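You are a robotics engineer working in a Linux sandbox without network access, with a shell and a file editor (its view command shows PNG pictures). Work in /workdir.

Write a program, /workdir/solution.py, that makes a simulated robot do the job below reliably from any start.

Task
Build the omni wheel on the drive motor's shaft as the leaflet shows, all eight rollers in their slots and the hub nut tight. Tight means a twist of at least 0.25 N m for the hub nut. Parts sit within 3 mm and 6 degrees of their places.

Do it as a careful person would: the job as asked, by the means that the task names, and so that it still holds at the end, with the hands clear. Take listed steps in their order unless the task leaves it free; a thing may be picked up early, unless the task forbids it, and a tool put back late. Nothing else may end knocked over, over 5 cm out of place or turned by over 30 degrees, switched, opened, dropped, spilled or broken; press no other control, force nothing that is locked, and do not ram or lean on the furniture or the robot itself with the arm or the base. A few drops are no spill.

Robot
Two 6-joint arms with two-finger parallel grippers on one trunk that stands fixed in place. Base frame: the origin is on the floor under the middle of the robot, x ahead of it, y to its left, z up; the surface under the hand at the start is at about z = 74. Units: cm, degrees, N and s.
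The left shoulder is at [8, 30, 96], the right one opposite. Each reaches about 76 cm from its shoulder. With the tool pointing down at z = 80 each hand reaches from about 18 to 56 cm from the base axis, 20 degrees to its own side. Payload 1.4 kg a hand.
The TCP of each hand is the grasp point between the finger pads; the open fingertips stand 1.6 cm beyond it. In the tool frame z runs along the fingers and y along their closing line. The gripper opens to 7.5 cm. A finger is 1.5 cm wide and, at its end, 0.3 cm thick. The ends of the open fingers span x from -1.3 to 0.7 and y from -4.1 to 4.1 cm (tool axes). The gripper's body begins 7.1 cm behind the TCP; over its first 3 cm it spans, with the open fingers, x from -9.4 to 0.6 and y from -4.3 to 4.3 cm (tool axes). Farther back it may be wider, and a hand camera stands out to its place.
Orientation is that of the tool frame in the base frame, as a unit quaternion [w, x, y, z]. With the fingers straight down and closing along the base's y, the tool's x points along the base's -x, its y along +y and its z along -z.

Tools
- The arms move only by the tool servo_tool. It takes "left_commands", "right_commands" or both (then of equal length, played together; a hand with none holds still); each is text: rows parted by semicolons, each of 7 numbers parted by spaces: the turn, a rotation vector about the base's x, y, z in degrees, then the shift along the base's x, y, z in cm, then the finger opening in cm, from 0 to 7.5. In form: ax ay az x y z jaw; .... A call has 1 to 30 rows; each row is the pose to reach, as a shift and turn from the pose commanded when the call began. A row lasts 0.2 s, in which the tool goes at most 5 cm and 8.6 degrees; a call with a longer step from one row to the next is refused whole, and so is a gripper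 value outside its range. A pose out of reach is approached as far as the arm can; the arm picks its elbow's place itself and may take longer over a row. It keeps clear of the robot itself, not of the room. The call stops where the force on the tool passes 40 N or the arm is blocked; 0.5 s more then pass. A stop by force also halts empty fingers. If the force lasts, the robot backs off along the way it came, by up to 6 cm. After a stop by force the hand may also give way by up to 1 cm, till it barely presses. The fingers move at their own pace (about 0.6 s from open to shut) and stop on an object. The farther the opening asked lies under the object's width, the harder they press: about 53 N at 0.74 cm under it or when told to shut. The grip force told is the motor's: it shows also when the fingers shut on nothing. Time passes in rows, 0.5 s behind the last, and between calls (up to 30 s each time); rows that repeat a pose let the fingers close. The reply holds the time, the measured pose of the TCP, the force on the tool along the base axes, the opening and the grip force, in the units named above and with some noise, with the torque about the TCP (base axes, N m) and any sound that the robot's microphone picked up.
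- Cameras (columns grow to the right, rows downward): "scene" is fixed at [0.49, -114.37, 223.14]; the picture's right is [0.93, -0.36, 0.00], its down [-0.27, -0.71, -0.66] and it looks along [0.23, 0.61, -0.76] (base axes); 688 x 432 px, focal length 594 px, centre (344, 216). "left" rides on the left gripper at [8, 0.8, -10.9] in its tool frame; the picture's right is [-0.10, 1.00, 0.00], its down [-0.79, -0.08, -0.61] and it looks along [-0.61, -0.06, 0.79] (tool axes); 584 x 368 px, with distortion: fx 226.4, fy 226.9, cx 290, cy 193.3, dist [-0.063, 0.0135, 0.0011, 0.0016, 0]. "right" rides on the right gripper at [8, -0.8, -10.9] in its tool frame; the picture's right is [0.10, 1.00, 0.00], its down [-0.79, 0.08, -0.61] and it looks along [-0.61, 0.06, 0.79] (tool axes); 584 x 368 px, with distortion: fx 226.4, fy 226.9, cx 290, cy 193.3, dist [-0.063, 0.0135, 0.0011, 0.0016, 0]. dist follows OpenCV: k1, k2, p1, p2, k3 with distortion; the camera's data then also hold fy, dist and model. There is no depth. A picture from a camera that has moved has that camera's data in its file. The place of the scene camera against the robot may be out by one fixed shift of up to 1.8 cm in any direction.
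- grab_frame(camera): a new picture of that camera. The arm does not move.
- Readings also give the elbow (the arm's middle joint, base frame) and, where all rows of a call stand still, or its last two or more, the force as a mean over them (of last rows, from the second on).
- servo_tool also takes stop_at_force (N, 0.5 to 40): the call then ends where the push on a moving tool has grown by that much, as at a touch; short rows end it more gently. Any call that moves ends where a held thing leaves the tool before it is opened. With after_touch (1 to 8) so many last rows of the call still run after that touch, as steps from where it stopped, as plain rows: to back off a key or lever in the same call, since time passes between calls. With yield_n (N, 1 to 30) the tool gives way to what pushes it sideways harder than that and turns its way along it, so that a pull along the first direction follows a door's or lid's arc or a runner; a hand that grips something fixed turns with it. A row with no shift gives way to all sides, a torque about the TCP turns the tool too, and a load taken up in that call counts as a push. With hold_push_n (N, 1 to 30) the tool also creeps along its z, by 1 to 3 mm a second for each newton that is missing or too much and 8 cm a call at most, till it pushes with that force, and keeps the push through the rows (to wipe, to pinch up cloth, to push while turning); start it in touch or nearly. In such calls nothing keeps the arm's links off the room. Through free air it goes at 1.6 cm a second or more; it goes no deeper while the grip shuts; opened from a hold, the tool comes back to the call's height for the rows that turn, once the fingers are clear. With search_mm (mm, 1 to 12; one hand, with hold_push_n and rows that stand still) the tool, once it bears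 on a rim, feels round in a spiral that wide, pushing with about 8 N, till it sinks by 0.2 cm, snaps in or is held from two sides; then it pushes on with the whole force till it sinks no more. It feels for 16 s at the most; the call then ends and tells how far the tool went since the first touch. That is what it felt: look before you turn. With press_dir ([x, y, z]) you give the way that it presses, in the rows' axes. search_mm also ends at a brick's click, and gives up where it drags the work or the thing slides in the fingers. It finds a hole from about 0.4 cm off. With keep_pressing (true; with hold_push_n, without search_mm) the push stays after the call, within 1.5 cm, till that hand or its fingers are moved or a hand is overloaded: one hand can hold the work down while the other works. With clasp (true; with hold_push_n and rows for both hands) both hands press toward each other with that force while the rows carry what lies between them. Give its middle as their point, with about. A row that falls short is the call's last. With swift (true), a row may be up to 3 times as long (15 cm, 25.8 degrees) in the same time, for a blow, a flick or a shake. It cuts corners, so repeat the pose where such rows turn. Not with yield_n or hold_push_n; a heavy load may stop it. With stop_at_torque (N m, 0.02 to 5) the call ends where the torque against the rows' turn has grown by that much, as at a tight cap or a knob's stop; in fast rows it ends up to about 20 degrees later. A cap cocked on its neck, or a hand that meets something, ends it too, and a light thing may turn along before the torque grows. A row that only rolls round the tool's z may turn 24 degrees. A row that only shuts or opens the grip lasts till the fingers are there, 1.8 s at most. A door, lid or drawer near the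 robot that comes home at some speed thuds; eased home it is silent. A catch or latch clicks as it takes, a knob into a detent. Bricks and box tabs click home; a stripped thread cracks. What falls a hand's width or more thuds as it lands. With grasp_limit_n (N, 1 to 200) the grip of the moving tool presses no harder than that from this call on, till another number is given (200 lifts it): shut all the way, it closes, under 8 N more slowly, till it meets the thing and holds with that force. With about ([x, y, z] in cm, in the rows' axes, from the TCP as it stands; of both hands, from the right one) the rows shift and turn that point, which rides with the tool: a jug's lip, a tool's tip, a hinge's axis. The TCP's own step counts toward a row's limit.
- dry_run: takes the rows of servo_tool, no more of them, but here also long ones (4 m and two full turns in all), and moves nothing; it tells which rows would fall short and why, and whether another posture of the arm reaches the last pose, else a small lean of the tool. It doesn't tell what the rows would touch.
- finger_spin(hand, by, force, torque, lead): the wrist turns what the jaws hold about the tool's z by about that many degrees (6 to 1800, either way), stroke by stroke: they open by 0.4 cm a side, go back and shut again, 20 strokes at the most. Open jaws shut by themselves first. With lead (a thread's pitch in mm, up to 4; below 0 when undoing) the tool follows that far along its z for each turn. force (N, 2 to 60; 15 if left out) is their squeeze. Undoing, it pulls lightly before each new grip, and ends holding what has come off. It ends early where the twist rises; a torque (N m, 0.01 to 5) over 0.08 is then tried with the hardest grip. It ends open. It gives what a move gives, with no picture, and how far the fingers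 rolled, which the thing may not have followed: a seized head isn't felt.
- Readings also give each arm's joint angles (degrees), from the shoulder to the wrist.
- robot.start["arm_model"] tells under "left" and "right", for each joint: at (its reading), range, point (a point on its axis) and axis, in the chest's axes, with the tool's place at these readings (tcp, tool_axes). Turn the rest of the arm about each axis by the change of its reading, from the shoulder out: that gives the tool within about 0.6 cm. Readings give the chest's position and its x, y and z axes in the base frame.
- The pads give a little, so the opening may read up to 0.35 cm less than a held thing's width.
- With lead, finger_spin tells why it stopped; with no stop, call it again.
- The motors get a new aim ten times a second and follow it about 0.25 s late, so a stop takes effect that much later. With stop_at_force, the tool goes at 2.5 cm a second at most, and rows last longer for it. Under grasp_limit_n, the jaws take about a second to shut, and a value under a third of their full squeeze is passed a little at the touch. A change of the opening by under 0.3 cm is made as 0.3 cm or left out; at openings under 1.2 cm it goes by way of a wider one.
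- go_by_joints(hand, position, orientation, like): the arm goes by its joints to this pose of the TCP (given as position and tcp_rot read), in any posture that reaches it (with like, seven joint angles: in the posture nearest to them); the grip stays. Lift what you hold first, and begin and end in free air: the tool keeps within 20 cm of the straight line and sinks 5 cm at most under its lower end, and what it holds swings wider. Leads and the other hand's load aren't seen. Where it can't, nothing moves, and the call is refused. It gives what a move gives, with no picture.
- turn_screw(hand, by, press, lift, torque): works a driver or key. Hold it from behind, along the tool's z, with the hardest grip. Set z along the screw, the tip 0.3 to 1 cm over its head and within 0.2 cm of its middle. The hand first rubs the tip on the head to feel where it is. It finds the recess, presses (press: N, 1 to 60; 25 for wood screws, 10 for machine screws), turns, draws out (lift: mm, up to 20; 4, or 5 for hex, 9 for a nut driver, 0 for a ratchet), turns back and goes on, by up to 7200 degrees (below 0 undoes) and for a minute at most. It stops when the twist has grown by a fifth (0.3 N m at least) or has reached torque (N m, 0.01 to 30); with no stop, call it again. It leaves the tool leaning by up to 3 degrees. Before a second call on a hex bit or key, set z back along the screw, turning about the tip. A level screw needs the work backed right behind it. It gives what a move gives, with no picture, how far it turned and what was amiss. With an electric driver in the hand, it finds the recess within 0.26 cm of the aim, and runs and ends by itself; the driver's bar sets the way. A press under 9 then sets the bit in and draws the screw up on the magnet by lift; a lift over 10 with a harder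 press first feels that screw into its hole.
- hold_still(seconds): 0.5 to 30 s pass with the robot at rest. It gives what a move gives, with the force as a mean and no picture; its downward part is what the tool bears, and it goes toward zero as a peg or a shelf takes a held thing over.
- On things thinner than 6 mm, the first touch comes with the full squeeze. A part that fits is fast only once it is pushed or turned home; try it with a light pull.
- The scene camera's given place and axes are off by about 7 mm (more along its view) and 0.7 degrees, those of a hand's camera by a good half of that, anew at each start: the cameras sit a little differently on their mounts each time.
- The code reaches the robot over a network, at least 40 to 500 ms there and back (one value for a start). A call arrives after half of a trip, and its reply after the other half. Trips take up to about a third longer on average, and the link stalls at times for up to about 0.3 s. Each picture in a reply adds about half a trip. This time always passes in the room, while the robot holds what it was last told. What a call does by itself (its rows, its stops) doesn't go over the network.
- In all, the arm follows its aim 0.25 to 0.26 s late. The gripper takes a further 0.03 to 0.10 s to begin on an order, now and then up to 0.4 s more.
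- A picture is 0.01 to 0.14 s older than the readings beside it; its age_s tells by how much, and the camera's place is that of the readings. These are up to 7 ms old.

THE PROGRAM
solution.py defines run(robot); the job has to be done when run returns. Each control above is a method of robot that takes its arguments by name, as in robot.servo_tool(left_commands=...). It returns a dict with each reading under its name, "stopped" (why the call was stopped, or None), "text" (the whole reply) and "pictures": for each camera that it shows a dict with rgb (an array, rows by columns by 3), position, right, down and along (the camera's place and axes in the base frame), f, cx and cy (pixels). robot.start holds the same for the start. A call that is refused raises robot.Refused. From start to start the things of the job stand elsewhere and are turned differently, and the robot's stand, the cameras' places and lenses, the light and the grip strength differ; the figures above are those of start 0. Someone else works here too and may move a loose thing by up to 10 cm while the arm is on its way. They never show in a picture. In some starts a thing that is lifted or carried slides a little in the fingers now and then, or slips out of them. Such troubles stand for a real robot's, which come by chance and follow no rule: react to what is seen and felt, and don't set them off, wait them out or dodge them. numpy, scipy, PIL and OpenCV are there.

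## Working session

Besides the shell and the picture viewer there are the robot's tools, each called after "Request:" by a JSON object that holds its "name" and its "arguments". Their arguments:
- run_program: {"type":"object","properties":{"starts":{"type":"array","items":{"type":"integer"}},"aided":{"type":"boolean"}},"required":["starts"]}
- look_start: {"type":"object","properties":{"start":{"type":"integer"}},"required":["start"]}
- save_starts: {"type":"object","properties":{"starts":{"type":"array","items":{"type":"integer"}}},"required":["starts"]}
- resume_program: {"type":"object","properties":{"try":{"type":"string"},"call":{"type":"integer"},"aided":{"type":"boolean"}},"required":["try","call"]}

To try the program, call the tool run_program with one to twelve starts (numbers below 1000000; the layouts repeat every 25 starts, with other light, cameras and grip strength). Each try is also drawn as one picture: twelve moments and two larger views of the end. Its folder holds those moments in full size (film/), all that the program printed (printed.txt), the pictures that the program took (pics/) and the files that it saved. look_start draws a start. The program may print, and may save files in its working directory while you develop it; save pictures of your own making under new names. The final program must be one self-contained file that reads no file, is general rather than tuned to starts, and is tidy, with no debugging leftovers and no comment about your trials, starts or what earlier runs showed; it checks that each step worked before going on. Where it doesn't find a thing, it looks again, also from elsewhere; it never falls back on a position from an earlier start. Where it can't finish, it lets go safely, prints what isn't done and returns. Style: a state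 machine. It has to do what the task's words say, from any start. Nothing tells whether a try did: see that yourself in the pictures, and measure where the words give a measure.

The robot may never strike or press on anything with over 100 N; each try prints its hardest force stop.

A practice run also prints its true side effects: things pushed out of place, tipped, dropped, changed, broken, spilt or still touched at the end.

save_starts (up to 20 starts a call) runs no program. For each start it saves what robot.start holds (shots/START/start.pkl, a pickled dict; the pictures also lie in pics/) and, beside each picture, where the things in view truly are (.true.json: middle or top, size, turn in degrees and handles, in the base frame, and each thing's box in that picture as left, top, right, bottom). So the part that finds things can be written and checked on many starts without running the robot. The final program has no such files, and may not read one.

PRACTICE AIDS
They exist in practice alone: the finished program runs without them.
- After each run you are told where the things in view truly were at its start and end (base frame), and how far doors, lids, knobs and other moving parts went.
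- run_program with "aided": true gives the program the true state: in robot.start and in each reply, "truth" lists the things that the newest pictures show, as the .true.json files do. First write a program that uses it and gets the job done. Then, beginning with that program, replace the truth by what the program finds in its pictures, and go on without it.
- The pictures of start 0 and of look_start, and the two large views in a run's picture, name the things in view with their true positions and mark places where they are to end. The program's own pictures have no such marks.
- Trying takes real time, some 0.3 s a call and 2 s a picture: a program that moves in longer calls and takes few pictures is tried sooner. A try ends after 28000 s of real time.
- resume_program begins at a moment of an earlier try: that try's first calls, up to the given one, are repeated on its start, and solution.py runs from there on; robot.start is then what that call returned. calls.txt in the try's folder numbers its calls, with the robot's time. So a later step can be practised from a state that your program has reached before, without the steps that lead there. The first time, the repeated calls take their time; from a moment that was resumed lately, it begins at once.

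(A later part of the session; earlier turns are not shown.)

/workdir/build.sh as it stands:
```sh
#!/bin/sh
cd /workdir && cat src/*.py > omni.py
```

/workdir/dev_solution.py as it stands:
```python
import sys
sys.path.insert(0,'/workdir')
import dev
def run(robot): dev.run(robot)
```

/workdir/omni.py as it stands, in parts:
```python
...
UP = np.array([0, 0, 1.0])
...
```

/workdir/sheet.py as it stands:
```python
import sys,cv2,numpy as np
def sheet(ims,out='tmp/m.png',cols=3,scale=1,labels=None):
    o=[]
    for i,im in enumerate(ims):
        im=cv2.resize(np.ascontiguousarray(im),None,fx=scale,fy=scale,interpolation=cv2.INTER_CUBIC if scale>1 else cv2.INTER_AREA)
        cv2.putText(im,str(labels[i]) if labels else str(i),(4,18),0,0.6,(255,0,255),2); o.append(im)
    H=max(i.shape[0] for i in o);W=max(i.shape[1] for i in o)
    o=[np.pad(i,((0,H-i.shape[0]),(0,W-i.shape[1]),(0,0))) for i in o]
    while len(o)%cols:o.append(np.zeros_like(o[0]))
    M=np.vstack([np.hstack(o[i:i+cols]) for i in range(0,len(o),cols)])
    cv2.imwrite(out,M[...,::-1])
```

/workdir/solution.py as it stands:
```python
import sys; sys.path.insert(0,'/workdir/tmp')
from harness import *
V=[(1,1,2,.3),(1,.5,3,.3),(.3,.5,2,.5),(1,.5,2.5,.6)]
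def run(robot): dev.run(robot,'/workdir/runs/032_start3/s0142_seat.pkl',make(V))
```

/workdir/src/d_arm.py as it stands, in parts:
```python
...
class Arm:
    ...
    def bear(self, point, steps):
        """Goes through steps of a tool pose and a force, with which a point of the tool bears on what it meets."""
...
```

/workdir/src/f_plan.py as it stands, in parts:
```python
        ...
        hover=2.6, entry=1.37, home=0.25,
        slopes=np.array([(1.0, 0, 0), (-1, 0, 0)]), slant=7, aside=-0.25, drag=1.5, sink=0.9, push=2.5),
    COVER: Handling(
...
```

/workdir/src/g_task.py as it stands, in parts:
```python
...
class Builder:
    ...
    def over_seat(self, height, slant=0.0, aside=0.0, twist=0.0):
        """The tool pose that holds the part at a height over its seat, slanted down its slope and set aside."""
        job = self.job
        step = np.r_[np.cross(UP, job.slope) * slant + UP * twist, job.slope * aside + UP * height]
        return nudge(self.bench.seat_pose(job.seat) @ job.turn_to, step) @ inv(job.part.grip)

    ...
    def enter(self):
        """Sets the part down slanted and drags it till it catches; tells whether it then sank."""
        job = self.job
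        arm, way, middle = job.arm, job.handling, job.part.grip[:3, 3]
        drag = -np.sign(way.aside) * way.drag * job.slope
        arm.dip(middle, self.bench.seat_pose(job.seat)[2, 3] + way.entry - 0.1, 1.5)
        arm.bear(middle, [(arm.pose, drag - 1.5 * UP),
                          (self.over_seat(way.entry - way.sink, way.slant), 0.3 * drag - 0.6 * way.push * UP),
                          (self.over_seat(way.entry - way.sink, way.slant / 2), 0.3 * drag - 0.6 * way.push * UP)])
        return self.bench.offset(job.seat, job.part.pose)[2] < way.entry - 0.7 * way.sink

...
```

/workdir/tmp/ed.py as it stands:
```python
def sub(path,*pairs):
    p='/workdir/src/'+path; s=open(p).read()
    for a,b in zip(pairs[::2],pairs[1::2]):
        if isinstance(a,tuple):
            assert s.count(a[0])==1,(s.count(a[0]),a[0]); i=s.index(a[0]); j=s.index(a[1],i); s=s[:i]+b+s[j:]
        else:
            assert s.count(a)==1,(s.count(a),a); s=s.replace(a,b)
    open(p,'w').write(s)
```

Request:
{"name": "resume_program", "arguments": {"try": "032_start3", "call": 142, "aided": true}}

```text
start 3: the program ran to its end; ended at 953 s after 333 calls; force stops 0; side effects: ow roller5 is still touched; picture: runs/033_start3/film.png
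truly, at the start (base frame, cm): slotted wheel half middle [59.5, 25.5, 75.4], turned -84.0 degrees; wheel cover middle [55.4, -4.0, 74.9], turned -160.0 degrees; roller middle [48.5, 45.0, 76.1], turned -89.0 degrees; roller middle [53.1, 45.0, 76.1], turned -89.0 degrees; roller middle [57.7, 45.1, 76.1], turned -89.0 degrees; roller middle [62.3, 45.2, 76.1], turned -89.0 degrees; roller middle [39.1, -20.3, 76.1], turned -89.0 degrees; roller middle [43.7, -20.2, 76.1], turned -89.0 degrees; roller middle [48.3, -20.1, 76.1], turned -89.0 degrees; roller middle [52.9, -20.0, 76.1], turned -89.0 degrees; hub nut middle [35.7, 0.3, 74.9], turned -150.0 degrees; roller cradle middle [46.0, -20.1, 75.1], turned -89.0 degrees; roller cradle middle [55.5, 45.1, 75.1], turned -89.0 degrees
truly, at the end (base frame, cm): slotted wheel half middle [49.5, 10.0, 83.2], turned -93.0 degrees; wheel cover middle [55.4, -4.0, 74.9], turned -160.0 degrees; roller middle [55.5, 9.7, 82.6], turned 88.0 degrees; roller middle [53.4, 45.0, 76.1], turned -89.0 degrees; roller middle [58.0, 45.1, 76.1], turned -89.0 degrees; roller middle [35.1, -8.7, 75.3], turned 179.0 degrees; roller middle [39.2, -20.3, 76.1], turned -89.0 degrees; roller middle [53.3, 5.4, 87.2], turned -138.0 degrees; roller middle [48.4, -20.1, 76.1], turned -89.0 degrees; roller middle [53.0, -20.0, 76.1], turned -89.0 degrees; hub nut middle [35.7, 0.3, 74.9], turned -150.0 degrees; roller cradle middle [46.1, -20.1, 75.1], turned -89.0 degrees; wheel leaflet middle [84.0, 15.9, 87.3], turned -88.0 degrees; roller cradle middle [55.8, 45.1, 75.1], turned -89.0 degrees
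@142 @143 (1, 1, 2, 0.3) --++++++-
(1, 0.5, 3, 0.3) +++++++++
(0.3, 0.5, 2, 0.5) +++--+-++
(1, 0.5, 2.5, 0.6) +++++++++
half:0/0/0 roller:0/0/0 cover:0/0/0 nut:0/0/0 real 250 s
```

```bash
cd /workdir; cat tmp/ent.py; python3 tmp/ent.py 033 roller; grep -n "SETBACK\|stopped" runs/033_start3/dev.txt; sed -n 1,50p runs/033_start3/dev.txt | cut -c1-170
```

```text
import sys,re,glob
for p in sorted(glob.glob('/workdir/runs/%s_*/dev.txt'%sys.argv[1])):
    print(p[-22:]); L=open(p).read().split('\n'); job=''
    for i,l in enumerate(L):
        if l.startswith(' job'): job=l.split()[1][0]+' '+l.split('->')[1]
        if 'ENTER' in l and (len(sys.argv)<3 or sys.argv[2] in job):
            k=i-1
            while not L[k].startswith('   dip'): k-=1
            t=k
            while 'truth' not in L[t]: t-=1
            s=k
            while '=> seen' not in L[s]: s-=1
            g=lambda l:(re.findall(r'off(\[[^\]]*\])',l)+[''])[0]
            r=re.findall(r'rot(\[[^\]]*\])',L[k])[0]
            print(l.split()[1][0],job[:11],job.split('lean')[1],L[k].split()[1],'true',g(L[t]),'seen',g(L[s]),'pre',g(L[k-1]) if k-1!=s else '','dip',g(L[k]),'sl',r.split()[1],'end',g(L[i-1]))
uns/033_start3/dev.txt
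F r  roller 4  0 roll 0 154 true [-0.00 -0.08 2.15] seen [0.16 -0.06 2.19] pre  dip [0.28 -0.06 1.37] sl -7.09 end [-0.12 -0.17 1.25]
T r  roller 4  0 roll 0 162 true [-0.08 0.05 2.15] seen [0.11 0.01 2.16] pre  dip [0.35 0.04 1.32] sl -7.13 end [0.21 0.05 0.25]
T r  roller 4  0 roll 0 172 true [0.07 -0.01 1.95] seen [0.22 -0.00 1.99] pre  dip [0.40 -0.00 1.12] sl -7.53 end [0.15 0.05 0.10]
T r  roller 4  0 roll 0 178 true [0.00 0.06 2.05] seen [0.16 0.00 2.07] pre  dip [0.39 0.04 1.07] sl -7.36 end [0.02 -0.02 0.56]
F r  roller 4  0 roll 0 191 true [-0.53 -0.02 2.05] seen [-0.31 -0.07 2.10] pre  dip [-0.08 -0.03 1.05] sl 7.34 end [-0.11 -0.14 0.99]
T r  roller 4  0 roll 0 197 true [-0.64 -0.01 2.05] seen [-0.28 -0.05 2.04] pre  dip [-0.13 -0.02 1.07] sl 6.52 end [0.43 -0.03 -0.08]
T r  roller 4  0 roll 0 208 true [-0.53 -0.07 1.95] seen [-0.35 -0.13 2.00] pre  dip [-0.15 -0.11 1.10] sl 6.64 end [0.34 -0.08 -0.05]
T r  roller 4  0 roll 0 214 true [-0.63 0.08 2.05] seen [-0.46 0.10 2.10] pre  dip [-0.36 0.12 1.17] sl 7.06 end [0.37 -0.04 -0.02]
T r  roller 5  0 roll 0 223 true [-0.01 -0.01 1.85] seen [0.19 -0.03 1.93] pre  dip [0.18 -0.03 1.27] sl -7.68 end [-0.20 -0.10 0.69]
T r  roller 5  0 roll 0 232 true [0.01 0.10 1.95] seen [0.14 0.12 1.96] pre  dip [0.25 -0.05 1.14] sl -7.17 end [0.05 -0.05 0.13]
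T r  roller 5  0 roll 0 238 true [0.01 -0.00 2.05] seen [0.12 0.00 2.09] pre  dip [0.35 -0.19 1.20] sl -7.39 end [0.08 -0.12 0.23]
T r  roller 5  0 roll 0 246 true [0.01 0.10 1.75] seen [0.20 0.09 1.79] pre  dip [0.25 0.05 1.25] sl -7.21 end [0.04 -0.17 0.26]
T r  roller 5  0 roll 0 254 true [-0.49 0.08 1.95] seen [-0.35 0.13 1.93] pre  dip [-0.23 -0.09 1.16] sl 6.33 end [0.40 -0.04 0.04]
T r  roller 5  0 roll 0 262 true [-0.40 -0.01 1.85] seen [-0.28 0.02 1.89] pre  dip [-0.09 -0.21 1.10] sl 6.60 end [0.43 -0.02 0.03]
F r  roller 5  0 roll 0 271 true [-0.40 0.01 2.05] seen [-0.24 0.04 1.99] pre  dip [-0.16 -0.18 1.24] sl 7.11 end [0.01 0.06 1.02]
T r  roller 5  0 roll 0 277 true [-0.30 0.09 1.85] seen [-0.26 0.08 1.82] pre  dip [-0.15 -0.14 1.09] sl 7.46 end [0.48 0.07 0.17]
T r  roller 6  0 roll 0 290 true [0.22 0.19 1.75] seen [0.22 0.18 1.74] pre  dip [0.22 0.28 1.15] sl -6.62 end [-0.25 0.00 0.15]
T r  roller 6  0 roll 0 301 true [0.35 0.13 2.15] seen [0.33 0.12 2.13] pre  dip [0.43 0.16 1.24] sl -6.91 end [-0.23 -0.01 0.29]
F r  roller 6  0 roll 0 310 true [0.13 0.13 2.05] seen [0.20 0.12 1.97] pre  dip [0.19 0.10 1.80] sl -6.60 end [-0.74 -0.07 1.33]
T r  roller 6  0 roll 0 319 true [0.14 0.20 1.75] seen [0.17 0.16 1.77] pre  dip [0.21 -0.11 1.07] sl -6.99 end [-0.48 -0.06 0.12]
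T r  roller 6  0 roll 0 332 true [-0.18 0.06 2.15] seen [-0.20 0.09 2.14] pre  dip [-0.18 -0.13 1.35] sl 6.40 end [0.15 -0.12 0.24]
T r  roller 6  0 roll 0 345 true [-0.14 0.06 2.15] seen [-0.28 0.11 2.10] pre  dip [-0.32 -0.21 1.09] sl 7.41 end [0.19 -0.26 0.39]
T r  roller 6  0 roll 0 359 true [-0.16 0.20 2.15] seen [-0.25 0.19 2.11] pre  dip [-0.17 -0.27 1.12] sl 7.13 end [0.05 -0.28 0.31]
T r  roller 6  0 roll 0 365 true [-0.30 0.21 1.95] seen [-0.35 0.18 1.91] pre  dip [-0.33 0.03 1.12] sl 7.17 end [0.17 -0.16 0.06]
T r  roller 7  0 roll 0 378 true [0.10 0.19 1.95] seen [-0.06 0.20 1.95] pre  dip [-0.10 0.07 1.19] sl 6.77 end [-0.12 -0.12 0.19]
T r  roller 7  0 roll 0 389 true [-0.10 0.10 1.95] seen [-0.24 0.05 1.94] pre  dip [-0.35 -0.02 1.13] sl 7.73 end [-0.08 -0.18 0.17]
F r  roller 7  0 roll 0 395 true [-0.20 0.10 2.05] seen [-0.25 0.10 2.06] pre  dip [-0.43 -0.05 1.23] sl 7.41 end [0.14 -0.17 1.35]
T r  roller 7  0 roll 0 405 true [-0.10 0.20 1.75] seen [-0.17 0.13 1.76] pre  dip [-0.16 0.13 1.08] sl 6.57 end [0.02 -0.15 0.08]
T r  roller 7  0 roll 0 411 true [0.30 0.19 1.85] seen [0.30 0.13 1.79] pre  dip [0.12 -0.08 0.99] sl -7.06 end [-0.29 0.01 -0.10]
T r  roller 7  0 roll 0 419 true [0.40 0.10 1.85] seen [0.31 0.09 1.85] pre  dip [0.13 -0.12 0.91] sl -7.12 end [-0.31 0.04 0.08]
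T r  roller 7  0 roll 0 427 true [0.41 0.01 2.05] seen [0.28 0.02 1.97] pre  dip [0.18 -0.03 1.31] sl -7.20 end [-0.33 -0.02 -0.08]
T r  roller 7  0 roll 0 433 true [0.50 0.22 2.05] seen [0.42 0.21 2.00] pre  dip [0.29 -0.04 1.00] sl -7.48 end [-0.27 0.08 0.07]
F r  roller 8  0 roll 0 448 true [0.35 -0.01 2.05] seen [0.24 -0.05 2.03] pre  dip [-0.09 0.02 0.90] sl -6.86 end [-0.01 -0.07 0.83]
T r  roller 8  0 roll 0 454 true [0.57 0.06 2.05] seen [0.43 0.01 2.05] pre  dip [0.15 0.11 0.97] sl -6.96 end [-0.32 -0.01 -0.00]
T r  roller 8  0 roll 0 465 true [0.42 0.14 1.85] seen [0.34 0.10 1.87] pre  dip [0.21 0.13 1.30] sl -7.37 end [-0.22 0.16 0.02]
T r  roller 8  0 roll 0 471 true [0.45 0.08 1.85] seen [0.34 0.05 1.88] pre  dip [0.24 0.04 1.11] sl -7.06 end [-0.26 -0.09 -0.01]
2:** SETBACK 142 the roller cannot be seated as it is held
5:** SETBACK 143 the roller cannot be seated as it is held
CARRY @142 t=0
** SETBACK 142 the roller cannot be seated as it is held
   glide 143 f[-0.5, 0.8, -1.4] w2.42 tw0.03
CARRY @143 t=314
** SETBACK 143 the roller cannot be seated as it is held
   glide 144 f[0.2, 0.9, -1.1] w2.42 tw0.01
CARRY @144 t=316
   sweep 145 off[0.19 -0.32 3.96] rot[-0.44 -0.43 0.99] f[2.5, 2.5, -0.4] w2.42 tw0.03
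   truth [44.9, 14.4, 86.4] yaw -134.0 tilt 26 off[0.14 -0.36 3.75]
   fit 146 roller q0.96 n25 e17 b-0.30 [-0.08 0.10 -0.05 -0.00 -0.01 0.00] 
   fit 146 slotted half q0.87 n323 e230 b0.12 [-0.14 -0.24 -0.36 0.10 0.03 0.16] 
   => seen off[0.33 -0.33 3.83] rot[-0.72 -0.64 1.29] f[2.5, 2.5, -0.4] w2.42 tw0.03
 job right roller -> roller 4 lean 0 roll 0
   glide 147 off[0.15 -0.28 2.05] rot[-0.23 -6.16 0.20] f[-2.3, -2.7, -0.5] w2.42 tw0.03
   truth [45.1, 14.4, 84.8] yaw -135.0 tilt 27 off[0.00 -0.22 2.15]
   fit 148 roller q1.00 n24 e19 b-0.28 [-0.13 0.16 -0.06 -0.00 0.00 -0.01] 
   fit 148 slotted half q0.84 n306 e201 b0.11 [0.13 -0.07 0.08 0.02 0.07 -0.12] 
   => seen off[0.20 -0.25 2.15] rot[-0.21 -6.50 0.06] f[-2.3, -2.7, -0.5] w2.42 tw0.03
   trim 149 off[0.09 -0.07 2.23] rot[-0.23 -6.48 -0.12] f[-2.6, -3.0, 0.3] w2.42 tw0.00
   truth [45.5, 14.1, 84.8] yaw -136.0 tilt 27 off[-0.07 0.27 2.15]
   fit 150 roller q0.95 n22 e16 b-0.28 [0.15 -0.13 0.02 0.05 0.04 -0.02] 
   fit 150 slotted half q0.86 n309 e211 b0.10 [-0.10 0.12 0.39 -0.23 0.29 -0.00] 
   => seen off[0.04 0.30 2.22] rot[-0.25 -6.13 -0.49] f[-2.6, -3.0, 0.3] w2.42 tw0.00
   trim 152 off[0.16 -0.01 2.23] rot[-0.19 -6.29 -0.36] f[-0.4, -1.0, 0.7] w2.42 tw-0.01
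   truth [45.2, 14.3, 84.8] yaw -136.0 tilt 27 off[-0.00 -0.08 2.15]
   fit 153 roller q1.00 n23 e18 b-0.24 [-0.01 0.05 -0.07 0.00 0.00 -0.00] 
   fit 153 slotted half q0.84 n306 e212 b0.12 [0.05 -0.03 -0.05 0.03 -0.04 0.03] 
   => seen off[0.16 -0.06 2.19] rot[-0.21 -6.39 -0.38] f[-0.4, -1.0, 0.7] w2.42 tw-0.01
   dip 154 off[0.28 -0.06 1.37] rot[-0.08 -7.09 -0.40] f[-0.9, -1.5, -0.9] w2.42 tw0.03
   bear 155 off[-0.12 -0.17 1.25] rot[-0.01 -2.98 -0.03] f[0.3, 1.3, 3.3] w2.42 tw0.01
   ENTER False (1, 1, 2, 0.3)
   relax 156 off[-0.22 -0.18 1.31] rot[-0.03 -2.85 -0.03] f[-2.5, -0.5, 1.8] w2.42 tw0.02
   glide 157 off[-0.28 -0.20 2.23] rot[-0.02 -2.94 -0.03] f[-0.4, -1.2, -1.6] w2.42 tw-0.02
   glide 158 off[0.14 -0.04 2.06] rot[-0.30 -6.62 0.03] f[-2.4, -2.9, -0.5] w2.42 tw-0.06
   truth [45.2, 14.2, 84.7] yaw -135.0 tilt 27 off[0.28 -0.00 2.05]
   fit 159 roller q1.00 n24 e18 b-0.22 [-0.01 0.04 -0.09 -0.01 -0.02 0.01] 
   fit 159 slotted half q0.86 n308 e209 b0.11 [-0.07 -0.09 -2.16 0.00 0.03 -0.01] 
   => seen off[0.40 -0.00 2.09] rot[-0.30 -6.68 2.11] f[-2.4, -2.9, -0.5] w2.42 tw-0.06
   glide 160 off[0.11 0.00 2.13] rot[-0.03 -6.21 0.15] f[-1.5, -2.1, 0.5] w2.42 tw0.03
   trim 160 off[0.11 0.00 2.13] rot[-0.03 -6.21 0.15] f[-1.5, -2.1, 0.5] w2.42 tw0.03
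   truth [45.5, 14.4, 84.8] yaw -137.0 tilt 27 off[-0.08 0.05 2.15]
   fit 161 roller q0.92 n25 e17 b-0.24 [0.01 -0.02 0.10 -0.01 -0.01 0.01] 
   fit 161 slotted half q0.85 n308 e214 b0.11 [0.02 0.05 0.14 -0.01 0.01 -0.03] 
   => seen off[0.11 0.01 2.16] rot[0.02 -6.17 0.10] f[-1.5, -2.1, 0.5] w2.42 tw0.03
   dip 162 off[0.35 0.04 1.32] rot[0.18 -7.13 0.10] f[0.3, 1.0, 0.2] w2.42 tw0.03
   bear 163 off[0.21 0.05 0.25] rot[0.10 -4.03 -0.00] f[0.7, 2.9, 0.7] w2.42 tw0.02
   ENTER True (1, 0.5, 3, 0.3)
   relax 164 off[0.20 0.07 0.21] rot[0.16 -4.03 -0.07] f[-1.0, -0.1, 0.1] w2.42 tw0.00
   glide 165 off[0.38 0.10 1.51] rot[0.29 -4.76 -0.12] f[0.1, -0.4, -1.4] w2.42 tw-0.01
   glide 166 off[0.18 -0.10 1.88] rot[0.09 -6.47 0.15] f[-3.1, -3.0, -0.6] w2.42 tw-0.02
```

```bash
cd /workdir; cat > tmp/e1.py <<'E'
from ed import sub
sub('g_task.py',"""way.entry - 0.1, 1.5)
        arm.bear(middle, [(arm.pose, drag - 1.5 * UP),
""","""way.entry - 0.1, 1.0)
        arm.bear(middle, [(self.over_seat(way.entry - 0.1, way.slant), drag - 0.2 * way.push * UP),
""")
sub('f_plan.py',"aside=-0.25, drag=1.5","aside=-0.25, drag=3")
E
cd tmp && python3 e1.py; cd ..; ./build.sh; cp dev_solution.py solution.py
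grep -n -B14 -A22 "SETBACK" runs/032_start2/dev.txt | cut -c1-170 | head -70; cat runs/032_start2/printed.txt; ls runs/032_start2 | grep -v "^v0\|^s0"
```

```text
2-  motor [44.84 14.92 74.00] -0.8
3-  cradle [38.60 49.43 74.00] 77.3
4-  cradle [57.14 -14.97 74.00] 95.3
5-  slotted half [46.61 30.12 74.00] 74.1
6-  cover [25.77 6.04 74.00] -1.0
7-  hub nut [37.78 6.27 74.00] 7.7
8- err [-0.33 1.12 -0.23 -0.59 0.54 -0.94 0.24 0.06 0.63 0.05 0.08 -0.23] [-0.07 0.70 0.34]
9- err [-0.92 1.57 0.27 -1.60 1.82 2.35 -0.24 -0.06 0.90 0.08 -0.00 -0.43] [0.40 0.51 0.68]
10-CHOOSE @40 t=95
11- job left slotted half [46.61 30.12 74.00] -> half cost 0.0 lean 15 roll 0
12-FETCH @40 t=95
13-   sweep 41 f[-2.1, 0.6, 0.5] w4.19 tw0.03
14-   truth [51.7, 30.8, 75.4] yaw 163.0 tilt 0
15-   fit 42 slotted half q0.12 n258 e-130 b-0.07 [-0.07 0.12 5.21 0.15 1.86 -0.12] x5
16:** SETBACK 42 the slotted half is not where it was
17-RECOVER @42 t=106
18-   relax 43 f[-0.2, 0.4, -0.3] w4.19 tw0.00
19-   glide 44 f[0.5, 0.5, -0.7] w4.19 tw0.01
20-CHOOSE @44 t=112
21-SEARCH @44 t=112
22-   sweep 45 f[0.8, 0.1, -0.5] w4.19 tw0.02
23-   fit 46 slotted half q0.83 n157 e132 b0.03 [-0.35 -0.04 -1.51 5.55 0.67 0.13] x2
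24-   sweep 47 f[-3.6, -0.4, -1.1] w4.19 tw0.00
25-   fit 48 slotted half q0.89 n296 e266 b-0.01 [0.24 0.43 0.14 -0.33 0.17 -0.14] 
26-CHOOSE @48 t=119
27- job left slotted half [51.82 30.96 73.99] -> half cost 2.4 lean 10 roll 0
28-FETCH @48 t=119
29-   sweep 49 f[2.8, 0.1, -1.2] w4.19 tw-0.05
30-   truth [51.7, 30.8, 75.4] yaw 163.0 tilt 0
31-   fit 50 slotted half q0.89 n305 e274 b-0.05 [0.23 -0.25 -0.11 -0.00 -0.17 0.13] 
32-   glide 51 f[0.2, 0.4, 0.1] w4.19 tw-0.03
33-   truth [51.7, 30.8, 75.4] yaw 163.0 tilt 0
34-   fit 52 slotted half q0.89 n315 e291 b-0.05 [0.10 0.30 -0.08 -0.11 -0.01 -0.11] 
35-   glide 53 f[-0.1, 0.0, 0.6] w4.19 tw-0.02
36-   trim 55 f[-2.3, 0.5, 2.4] w4.19 tw-0.01
37-   shut 56 f[-1.0, 0.0, 3.5] w2.50 tw0.01
38-   glide 57 f[0.6, -0.6, -1.0] w2.50 tw-0.01
--
254-   bear 173 off[0.12 0.16 0.95] rot[-0.00 -4.28 0.27] f[-2.8, -2.2, 2.3] w2.43 tw0.02
255-   ENTER False
256-   relax 174 off[0.19 0.17 1.11] rot[0.03 -4.28 0.22] f[0.6, 0.6, 0.4] w2.43 tw0.04
257-   glide 175 off[0.13 0.18 1.87] rot[0.04 -3.99 0.22] f[-0.3, -0.4, -2.1] w2.43 tw0.01
258-   glide 176 off[0.44 -0.11 2.15] rot[-0.12 -7.50 -0.00] f[2.0, 2.4, -0.9] w2.43 tw-0.01
259-   truth [49.2, 11.1, 84.8] yaw -135.0 tilt 15 off[0.57 -0.08 2.15]
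260-   fit 177 roller q0.96 n27 e19 b-0.37 [0.22 -0.12 -0.20 0.01 0.01 0.00] 
261-   fit 177 slotted half q0.90 n275 e228 b0.07 [-0.21 -0.08 0.09 0.03 -0.03 -0.02] 
262-   => seen off[0.43 -0.09 2.15] rot[0.14 -7.83 -0.31] f[2.0, 2.4, -0.9] w2.43 tw-0.01
263-   dip 178 off[0.20 -0.10 0.94] rot[0.19 -7.18 -0.35] f[-1.4, -0.5, 1.8] w2.43 tw0.01
264-   bear 179 off[0.26 -0.10 0.97] rot[0.14 -4.52 -0.12] f[-2.1, -1.6, 2.2] w2.43 tw-0.03
265-   ENTER False
266-   relax 180 off[0.34 -0.10 1.16] rot[0.13 -4.65 -0.11] f[0.2, 2.4, 1.2] w2.43 tw0.00
267-   glide 181 off[0.32 -0.09 1.91] rot[0.13 -4.80 -0.11] f[0.0, 0.8, -1.8] w2.43 tw0.03
268:** SETBACK 181 the roller does not go into its seat
269-RECOVER @181 t=453
270-   relax 182 off[0.28 -0.09 1.85] rot[0.13 -4.71 -0.11] f[-0.1, 0.8, -0.7] w2.43 tw-0.04
271-   glide 183 off[0.34 -0.05 4.43] rot[0.17 -4.55 -0.10] f[-1.2, -0.2, -1.0] w2.43 tw-0.01
272-PUT_DOWN @183 t=457
273-   truth [49.0, 11.0, 87.0] yaw -135.0 tilt 13 off[0.35 -0.01 4.35]
274-   fit 184 roller q0.96 n27 e20 b-0.31 [-0.20 0.18 0.07 0.02 0.02 -0.01] 
275-   sweep 185 f[-0.4, -0.3, 0.7] w2.43 tw0.02
276-   truth [35.9, -4.1, 77.1] yaw -179.0 tilt 16
277-   fit 186 roller q1.00 n27 e21 b-0.24 [-0.05 -0.01 0.18 -0.03 0.00 0.02] 
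278-   bear 187 f[-4.2, -1.2, 13.0] w2.43 tw0.01
279-   relax 188 f[0.3, -0.2, 2.5] w2.43 tw-0.03
280-   let_go 189 f[-0.1, 1.1, 0.1] w3.62 tw0.03
281-   glide 190 f[0.2, -0.3, -0.1] w3.62 tw-0.02
282-   truth [35.3, -5.0, 75.3] yaw -179.0 tilt 11
283-   fit 191 roller q1.00 n45 e31 b0.15 [-0.02 0.22 -0.27 -0.69 -1.02 0.11] x5
284-CHOOSE @191 t=473
285- job right roller [59.51 -14.87 75.61] -> roller 6 cost 0.5 lean 15 roll 9
@42 Setback: the slotted half is not where it was
@181 Setback: the roller does not go into its seat
@267 Setback: the roller does not go into its seat
The wheel is built and its nut is tight.
half:1/1/1 roller:25/8/8 cover:1/1/1 nut:3/1/1 real 626 s
calls.pkl
calls.txt
dev.txt
film
film.png
pics
printed.txt
solution.py
```

```bash
cd /workdir; grep -n -B22 -A6 "SETBACK" runs/032_start3/dev.txt | cut -c1-170 | head -70; grep -n -B22 -A6 "SETBACK" runs/032_start8/dev.txt | cut -c1-170 | head -70
```

```text
70-   fit 72 cradle q0.79 n291 e262 b-0.05 [0.37 0.12 0.09 -0.58 -0.05 -0.14] 
71-   glide 73 f[3.6, 1.2, -0.8] w3.52 tw-0.03
72-   truth [62.3, 45.2, 76.1] yaw -89.0 tilt 15
73-   fit 74 cradle q0.80 n283 e268 b-0.21 [0.18 -0.07 0.09 0.02 -0.00 0.15] 
74-   glide 75 f[-4.0, -0.3, 0.1] w3.52 tw-0.05
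75-   trim 75 f[-4.0, -0.3, 0.1] w3.52 tw-0.05
76-   shut 76 f[-4.5, -1.2, 0.2] w2.42 tw0.02
77-   glide 77 f[1.3, 0.4, -1.2] w2.42 tw0.01
78-   truth [62.2, 45.2, 78.0] yaw -89.0 tilt 13
79-   fit 78 roller q0.97 n29 e22 b-0.25 [-1.04 0.03 -0.57 0.01 0.06 -0.02] 
80-CARRY @78 t=166
81-   sweep 80 off[-0.08 -0.02 3.76] rot[-0.11 -0.37 0.07] f[-3.8, 0.4, 0.0] w2.42 tw0.01
82-   truth [55.3, 9.6, 86.6] yaw 90.0 tilt 5 off[-0.40 0.20 3.95]
83-   fit 81 roller q0.86 n28 e16 b-0.28 [-0.36 -0.03 0.11 0.07 0.09 -0.06] 
84-   fit 81 slotted half q0.67 n297 e216 b-0.05 [0.77 0.60 0.45 0.16 0.36 -0.24] 
85-   => seen off[-0.33 0.13 4.00] rot[-0.73 0.77 -0.28] f[-3.8, 0.4, 0.0] w2.42 tw0.01
86-SEAT @81 t=175
87-   glide 82 off[0.27 -0.28 2.27] rot[-1.02 -6.90 0.45] f[-2.3, 0.9, 0.2] w2.42 tw-0.02
88-   truth [55.8, 10.5, 84.9] yaw 91.0 tilt 8 off[0.50 -0.30 2.25]
89-   fit 83 roller q0.93 n29 e22 b-0.15 [-0.37 -0.03 -0.26 -0.01 -0.01 -0.01] 
90-   fit 83 slotted half q0.61 n268 e185 b-0.07 [-0.09 -0.15 -0.50 -0.03 -0.30 -0.02] 
91-   => seen off[0.61 -0.31 2.27] rot[-0.88 -6.62 0.68] f[-2.3, 0.9, 0.2] w2.42 tw-0.02
92:** SETBACK 83 the left arm cannot reach there
93-RECOVER @83 t=178
94-   relax 84 off[0.50 -0.61 2.94] rot[-1.66 -6.32 0.72] f[0.2, 0.2, 0.1] w2.42 tw0.01
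95-   glide 85 off[1.18 1.26 5.49] rot[-1.63 -6.33 0.72] f[3.7, -0.8, -0.1] w2.42 tw0.01
96-PUT_DOWN @85 t=183
97-   truth [54.4, 11.1, 87.9] yaw 91.0 tilt 9 off[1.10 1.10 5.25]
98-   fit 86 roller q0.89 n27 e18 b-0.21 [-0.09 0.02 0.21 0.01 -0.06 -0.04] 
--
241-   fit 175 slotted half q0.92 n226 e160 b0.24 [-0.04 -0.00 -0.16 0.01 0.05 -0.02] 
242-   => seen off[0.26 -0.07 2.09] rot[-0.24 -7.71 0.29] f[2.3, 1.9, 0.2] w2.42 tw-0.02
243-   dip 176 off[-0.18 0.02 0.84] rot[0.06 -6.74 0.32] f[-0.6, -1.1, 2.9] w2.42 tw0.00
244-   bear 177 off[-0.07 -0.06 0.85] rot[0.11 -3.90 0.09] f[-3.0, -1.9, 2.1] w2.42 tw-0.05
245-   ENTER False
246-   relax 178 off[0.02 -0.08 1.03] rot[0.08 -4.06 0.09] f[1.3, 1.4, 1.7] w2.42 tw0.03
247-   glide 179 off[-0.09 -0.05 2.13] rot[0.08 -4.05 0.09] f[0.1, 0.2, -1.6] w2.42 tw0.02
248-   glide 180 off[0.22 0.05 1.84] rot[-0.15 -7.29 0.46] f[1.8, 1.9, -1.0] w2.42 tw-0.01
249-   truth [53.9, 6.1, 84.5] yaw -135.0 tilt 14 off[0.35 0.13 1.85]
250-   fit 181 roller q1.00 n25 e20 b-0.27 [0.01 0.04 -0.09 0.01 0.01 -0.01] 
251-   fit 181 slotted half q0.94 n219 e162 b0.20 [0.01 0.01 0.02 0.01 -0.06 -0.01] 
252-   => seen off[0.26 0.09 1.85] rot[-0.13 -7.27 0.35] f[1.8, 1.9, -1.0] w2.42 tw-0.01
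253-   trim 184 off[0.44 -0.18 1.96] rot[-0.19 -8.06 0.18] f[2.4, 1.6, 0.9] w2.42 tw0.00
254-   truth [54.2, 6.0, 84.6] yaw -135.0 tilt 14 off[0.49 -0.15 1.95]
255-   fit 185 roller q0.96 n24 e18 b-0.26 [0.07 0.05 -0.17 -0.01 -0.02 0.00] 
256-   fit 185 slotted half q0.93 n225 e165 b0.23 [0.12 -0.01 0.09 -0.03 0.02 0.01] 
257-   => seen off[0.41 -0.22 1.97] rot[-0.19 -7.99 -0.07] f[2.4, 1.6, 0.9] w2.42 tw0.00
258-   dip 186 off[0.17 -0.21 0.98] rot[-0.04 -7.27 -0.11] f[-0.5, -0.7, 1.4] w2.42 tw-0.04
259-   bear 187 off[0.24 -0.22 0.97] rot[-0.23 -4.39 0.05] f[-1.7, -2.6, 2.1] w2.42 tw0.01
260-   ENTER False
261-   relax 188 off[0.29 -0.25 1.13] rot[-0.31 -4.55 0.02] f[-0.3, -0.7, 0.0] w2.42 tw-0.03
262-   glide 189 off[0.15 -0.21 1.66] rot[-0.22 -4.14 0.01] f[0.1, 0.3, -1.2] w2.42 tw0.05
263:** SETBACK 189 the roller does not go into its seat
264-RECOVER @189 t=410
265-   relax 190 off[0.13 -0.21 1.62] rot[-0.20 -4.00 0.01] f[1.7, 0.9, -0.7] w2.42 tw-0.02
266-   glide 191 off[-0.03 -0.16 4.05] rot[-0.22 -4.09 0.01] f[0.1, 0.4, -1.5] w2.42 tw-0.01
267-PUT_DOWN @191 t=414
268-   truth [53.8, 5.6, 86.7] yaw -135.0 tilt 12 off[-0.07 -0.15 4.05]
269-   fit 192 roller q1.00 n21 e19 b-0.37 [0.09 -0.21 0.24 -0.03 -0.03 0.01] 
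203-   truth [53.8, 5.5, 83.2] yaw 39.0 tilt 25 off[-0.03 -0.22 0.45]
204-   fit 149 roller q0.77 n15 e9 b-0.08 [5.36 -5.23 -2.10 0.08 -0.03 0.21] 
205-   fit 149 slotted half q0.76 n166 e120 b0.12 [1.08 1.00 1.10 -0.08 0.03 -0.07] 
206-   => seen off[0.25 -0.16 0.60] rot[-1.49 -8.49 -2.84] f[-0.9, 0.1, 2.3] w2.41 tw0.03
207-   bear 150 off[0.35 -0.01 0.24] rot[0.10 -0.99 2.30] f[-0.9, -0.8, 2.2] w2.41 tw-0.01
208-   truth [53.7, 5.5, 83.0] yaw 44.0 tilt 25 off[-0.10 -0.15 0.25]
209-   fit 151 roller q0.90 n12 e11 b0.09 [0.37 -0.30 -0.23 -0.06 -0.10 0.01] 
210-   fit 151 slotted half q0.79 n190 e175 b0.14 [0.28 0.68 0.71 -0.01 0.10 -0.10] 
211-   => seen off[0.21 -0.08 0.42] rot[-0.59 -1.29 1.60] f[-0.9, -0.8, 2.2] w2.41 tw-0.01
212-   bear 152 off[0.13 -0.04 0.33] rot[0.13 -0.62 -0.56] f[2.9, -1.0, 7.0] w2.41 tw0.31
213-   truth [53.7, 5.6, 82.9] yaw 42.0 tilt 25 off[-0.04 -0.08 0.15]
214-   fit 153 roller q0.93 n15 e13 b0.09 [0.30 -0.05 -0.59 -0.03 -0.07 -0.00] 
215-   fit 153 slotted half q0.83 n197 e186 b0.14 [-0.14 0.51 -0.11 -0.07 -0.01 -0.01] 
216-   => seen off[0.11 -0.11 0.36] rot[0.05 -1.36 -1.01] f[2.9, -1.0, 7.0] w2.41 tw0.31
217-   bear 154 off[0.21 -0.02 0.41] rot[-0.12 -0.80 0.13] f[-0.8, -2.3, 3.2] w2.41 tw-0.01
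218-   truth [53.7, 5.6, 83.0] yaw 43.0 tilt 25 off[-0.04 -0.08 0.25]
219-   fit 155 roller q0.97 n9 e11 b-0.02 [0.10 0.01 -0.22 -0.03 -0.05 0.01] 
220-   fit 155 slotted half q0.85 n196 e185 b0.11 [-0.02 0.01 0.36 -0.02 0.09 0.04] 
221-   => seen off[0.12 -0.10 0.37] rot[-0.10 -0.84 -0.23] f[-0.8, -2.3, 3.2] w2.41 tw-0.01
222-   PRESS False
223-   relax 156 off[0.26 -0.14 0.54] rot[-0.27 -0.87 -0.01] f[2.1, 1.6, 1.6] w2.41 tw0.12
224-   glide 157 off[0.14 -0.14 1.08] rot[-0.32 -0.40 -0.08] f[0.9, 0.5, -3.8] w2.41 tw0.03
225:** SETBACK 157 the right arm cannot reach there
226-RECOVER @157 t=291
227-   relax 158 off[0.15 -0.15 0.99] rot[-0.33 -0.29 -0.04] f[1.9, -0.4, -1.2] w2.41 tw0.03
228-   glide 159 off[0.03 -0.05 3.76] rot[-0.56 -0.42 -0.11] f[-1.3, 0.3, -0.8] w2.41 tw0.02
229-PUT_DOWN @159 t=295
230-   truth [53.5, 5.4, 86.1] yaw 43.0 tilt 24 off[-0.11 -0.09 3.45]
231-   fit 160 roller q0.95 n19 e17 b-0.27 [0.09 -0.00 -0.23 -0.08 -0.10 0.05] 
```

```bash
cd /workdir; grep -n -B24 -A16 "stopped" runs/032_start3/dev.txt | cut -c1-170; grep -n " job" runs/032_start3/dev.txt; cat tmp/o.py tmp/z.py
```

```text
249-   truth [53.9, 6.1, 84.5] yaw -135.0 tilt 14 off[0.35 0.13 1.85]
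250-   fit 181 roller q1.00 n25 e20 b-0.27 [0.01 0.04 -0.09 0.01 0.01 -0.01] 
251-   fit 181 slotted half q0.94 n219 e162 b0.20 [0.01 0.01 0.02 0.01 -0.06 -0.01] 
252-   => seen off[0.26 0.09 1.85] rot[-0.13 -7.27 0.35] f[1.8, 1.9, -1.0] w2.42 tw-0.01
253-   trim 184 off[0.44 -0.18 1.96] rot[-0.19 -8.06 0.18] f[2.4, 1.6, 0.9] w2.42 tw0.00
254-   truth [54.2, 6.0, 84.6] yaw -135.0 tilt 14 off[0.49 -0.15 1.95]
255-   fit 185 roller q0.96 n24 e18 b-0.26 [0.07 0.05 -0.17 -0.01 -0.02 0.00] 
256-   fit 185 slotted half q0.93 n225 e165 b0.23 [0.12 -0.01 0.09 -0.03 0.02 0.01] 
257-   => seen off[0.41 -0.22 1.97] rot[-0.19 -7.99 -0.07] f[2.4, 1.6, 0.9] w2.42 tw0.00
258-   dip 186 off[0.17 -0.21 0.98] rot[-0.04 -7.27 -0.11] f[-0.5, -0.7, 1.4] w2.42 tw-0.04
259-   bear 187 off[0.24 -0.22 0.97] rot[-0.23 -4.39 0.05] f[-1.7, -2.6, 2.1] w2.42 tw0.01
260-   ENTER False
261-   relax 188 off[0.29 -0.25 1.13] rot[-0.31 -4.55 0.02] f[-0.3, -0.7, 0.0] w2.42 tw-0.03
262-   glide 189 off[0.15 -0.21 1.66] rot[-0.22 -4.14 0.01] f[0.1, 0.3, -1.2] w2.42 tw0.05
263-** SETBACK 189 the roller does not go into its seat
264-RECOVER @189 t=410
265-   relax 190 off[0.13 -0.21 1.62] rot[-0.20 -4.00 0.01] f[1.7, 0.9, -0.7] w2.42 tw-0.02
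266-   glide 191 off[-0.03 -0.16 4.05] rot[-0.22 -4.09 0.01] f[0.1, 0.4, -1.5] w2.42 tw-0.01
267-PUT_DOWN @191 t=414
268-   truth [53.8, 5.6, 86.7] yaw -135.0 tilt 12 off[-0.07 -0.15 4.05]
269-   fit 192 roller q1.00 n21 e19 b-0.37 [0.09 -0.21 0.24 -0.03 -0.03 0.01] 
270-   sweep 193 f[-0.6, 0.3, 0.6] w2.42 tw0.00
271-   truth [27.6, -4.4, 76.4] yaw -121.0 tilt 17
272-   fit 194 roller q1.00 n25 e19 b-0.30 [0.45 -0.23 -0.06 0.01 0.01 0.01] 
273:    !! stopped 195 stopped in row 11 (right hand): the force on the tool passed its limit at 42 N (the readings are from after the stop); the commanded pose is now th
274-   bear 195 f[-2.2, -1.6, 5.5] w2.42 tw-0.06
275-   relax 196 f[1.2, 0.9, -1.3] w2.42 tw0.02
276-   let_go 197 f[0.8, 0.7, -1.4] w3.61 tw-0.04
277-   glide 198 f[0.2, 0.1, -1.0] w3.61 tw0.03
278-   truth [27.8, -5.2, 75.3] yaw -121.0 tilt 11
279-   fit 199 roller q1.00 n45 e28 b0.76 [-0.10 0.06 -0.48 0.17 -0.27 0.59] 
280-CHOOSE @199 t=429
281- job right roller [39.22 -19.80 76.45] -> roller 6 cost 0.2 lean 15 roll 0
282-FETCH @199 t=429
283-   sweep 200 f[-1.1, -0.4, -0.2] w3.61 tw-0.03
284-   truth [39.2, -20.3, 76.1] yaw -89.0 tilt 15
285-   fit 201 cradle q0.91 n214 e166 b-0.04 [0.23 -0.54 0.13 0.24 0.29 0.06] 
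286-   glide 202 f[0.6, -0.6, 1.3] w3.61 tw-0.01
287-   truth [39.2, -20.3, 76.1] yaw -89.0 tilt 15
288-   fit 203 cradle q0.94 n239 e197 b0.05 [-0.15 0.21 -0.02 -0.15 -0.17 0.02] 
289-   glide 204 f[0.0, -0.6, 1.6] w3.61 tw0.04
--
966-   truth [49.5, 10.0, 85.8] yaw -158.0 tilt 0 off[0.00 0.00 0.19]
967-   fit 599 slotted half q0.91 n461 e294 b0.18 [0.00 -0.02 0.08 0.01 0.01 -0.02] 
968-   fit 599 hub nut q0.96 n67 e40 b-0.27 [-0.12 0.08 -0.93 -0.01 -0.01 0.02] 
969-STROKE @599 t=1335
970-   trim 599 f[-1.1, -0.5, -0.5] w6.41 tw-0.03
971-   shut 600 f[-1.9, 0.9, 1.4] w4.62 tw0.02
972-   relax 603 f[-1.7, 0.1, -2.7] w4.62 tw0.00
973-   let_go 604 f[-2.6, 0.6, -1.2] w6.41 tw0.01
974-   sweep 606 f[-1.5, 0.8, 0.3] w6.41 tw-0.03
975-   truth [49.5, 10.0, 85.7] yaw 22.0 tilt 0 off[0.00 0.00 0.09]
976-   fit 607 slotted half q0.92 n463 e301 b0.19 [0.04 0.05 0.08 -0.02 0.00 -0.01] 
977-   fit 607 hub nut q0.96 n65 e40 b-0.30 [0.03 -0.16 -0.90 -0.00 0.00 0.00] 
978-STROKE @607 t=1363
979-   trim 609 f[-1.1, 0.4, -0.4] w6.41 tw0.00
980-   shut 610 f[-2.5, 0.4, -0.4] w4.62 tw-0.04
981-   relax 613 f[-2.2, 0.7, -2.6] w4.62 tw0.06
982-   let_go 614 f[-1.2, 0.4, -1.3] w6.42 tw-0.01
983-   sweep 616 f[-2.5, 0.4, 0.3] w6.42 tw-0.03
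984-   truth [49.5, 10.0, 85.7] yaw -158.0 tilt 0 off[0.00 0.00 0.09]
985-   fit 617 slotted half q0.93 n458 e302 b0.20 [0.01 0.02 -0.13 -0.02 -0.00 0.01] 
986-   fit 617 hub nut q0.94 n66 e39 b-0.35 [0.11 0.01 -0.64 -0.00 -0.00 0.01] 
987-STROKE @617 t=1394
988-   trim 618 f[-0.7, 0.0, -0.1] w6.42 tw-0.03
989-   shut 619 f[-2.0, 0.9, 0.6] w4.62 tw0.04
990:    !! stopped 620 stopped in row 6 (left hand): the torque grew by the amount asked; the commanded pose is now the measured one
991-   relax 621 f[-0.2, 0.2, -1.3] w4.62 tw-0.11
992-   let_go 622 f[1.3, -1.3, 0.7] w6.42 tw-0.02
993-   sweep 623 f[-1.6, 0.7, 0.2] w6.42 tw-0.03
994-   truth [49.5, 10.0, 85.7] yaw 178.0 tilt 0 off[0.00 0.00 0.09]
995-   fit 624 slotted half q0.91 n454 e301 b0.20 [0.08 -0.06 0.16 0.10 0.20 -0.02] 
996-   fit 624 hub nut q0.95 n63 e39 b-0.27 [0.01 0.06 2.74 0.02 0.00 -0.00] 
997-FIRM_UP @624 t=1407
998-   trim 625 f[-1.0, -0.3, 0.5] w6.42 tw-0.02
999-   shut 626 f[-0.3, -0.4, 2.7] w4.64 tw0.04
1000-   relax 631 f[0.6, -0.4, -0.2] w4.64 tw-0.09
1001-   let_go 632 f[-0.5, -0.2, -0.2] w6.44 tw0.00
1002-   glide 633 f[-1.1, 0.8, -1.6] w6.44 tw0.01
1003-CHOOSE @633 t=1421
1004-INSPECT @633 t=1421
1005-   sweep 634 f[3.0, -0.4, 0.1] w6.44 tw0.06
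1006-   truth [49.5, 10.0, 85.7] yaw 170.0 tilt 0 off[0.00 0.00 0.09]
11: job left slotted half [59.61 26.86 74.00] -> half cost 0.0 lean 15 roll 0
66: job left roller [62.13 46.57 76.13] -> roller 1 cost 2.0 lean 20 roll 15
109: job left roller [47.78 46.11 76.14] -> roller 1 cost 3.4 lean 15 roll 0
164: job right roller [44.31 -19.50 76.13] -> roller 8 cost 1.7 lean 35 roll 0
281: job right roller [39.22 -19.80 76.45] -> roller 6 cost 0.2 lean 15 roll 0
366: job right roller [53.09 -19.18 76.32] -> roller 5 cost 0.2 lean 20 roll 0
416: job right roller [48.63 -19.40 76.13] -> roller 7 cost 0.2 lean 20 roll 0
507: job left roller [28.17 -4.27 75.88] -> roller 8 cost 1.1 lean 15 roll 0
563: job left roller [57.15 46.53 76.05] -> roller 3 cost 0.2 lean 15 roll 6
638: job left roller [35.71 -7.99 75.43] -> roller 2 cost 0.0 lean 15 roll 0
687: job left roller [52.55 46.40 75.98] -> roller 4 cost 0.0 lean 15 roll 0
758: job right cover [55.79 -2.86 74.00] -> cover cost 1.1 lean 35 roll 0
817: job left hub nut [36.03 1.15 74.00] -> nut cost 0.0 lean 15 roll 0
import sys,glob; sys.path.insert(0,'/workdir')
import cv2
from sheet import sheet
ims=[];labels=[]
for a in sys.argv[1:]:
    if '_' in a: run='/workdir/runs/'+a; continue
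    ims.append(cv2.imread('%s/v%04d.jpg'%(run,int(a)))[...,::-1][:,200:1000]); labels.append(run[-9:]+' '+a)
sheet(ims,out='/workdir/tmp/m.png',cols=2 if len(ims)<5 else 3,scale=1 if len(ims)<3 else .75 if len(ims)<5 else .62,labels=labels)
import sys; sys.path.insert(0,'/workdir')
import cv2,pickle,numpy as np
from sheet import sheet
run='/workdir/runs/'+sys.argv[1]; C=pickle.load(open(run+'/calls.pkl','rb')); ims=[]
for a in sys.argv[2:]:
    n=int(a); ov=cv2.imread('%s/v%04d.jpg'%(run,n))[...,::-1]
    p=list(C[n][2]['pictures'].values())[0]['rgb']
    raw=cv2.resize(cv2.convertScaleAbs(p,alpha=2.0),None,fx=2,fy=2,interpolation=cv2.INTER_CUBIC)
    for im in(raw,ov): ims.append(cv2.resize(im[280:520,460:740],None,fx=2,fy=2,interpolation=cv2.INTER_CUBIC))
sheet(ims,out='/workdir/tmp/m.png',cols=2,scale=1)
```

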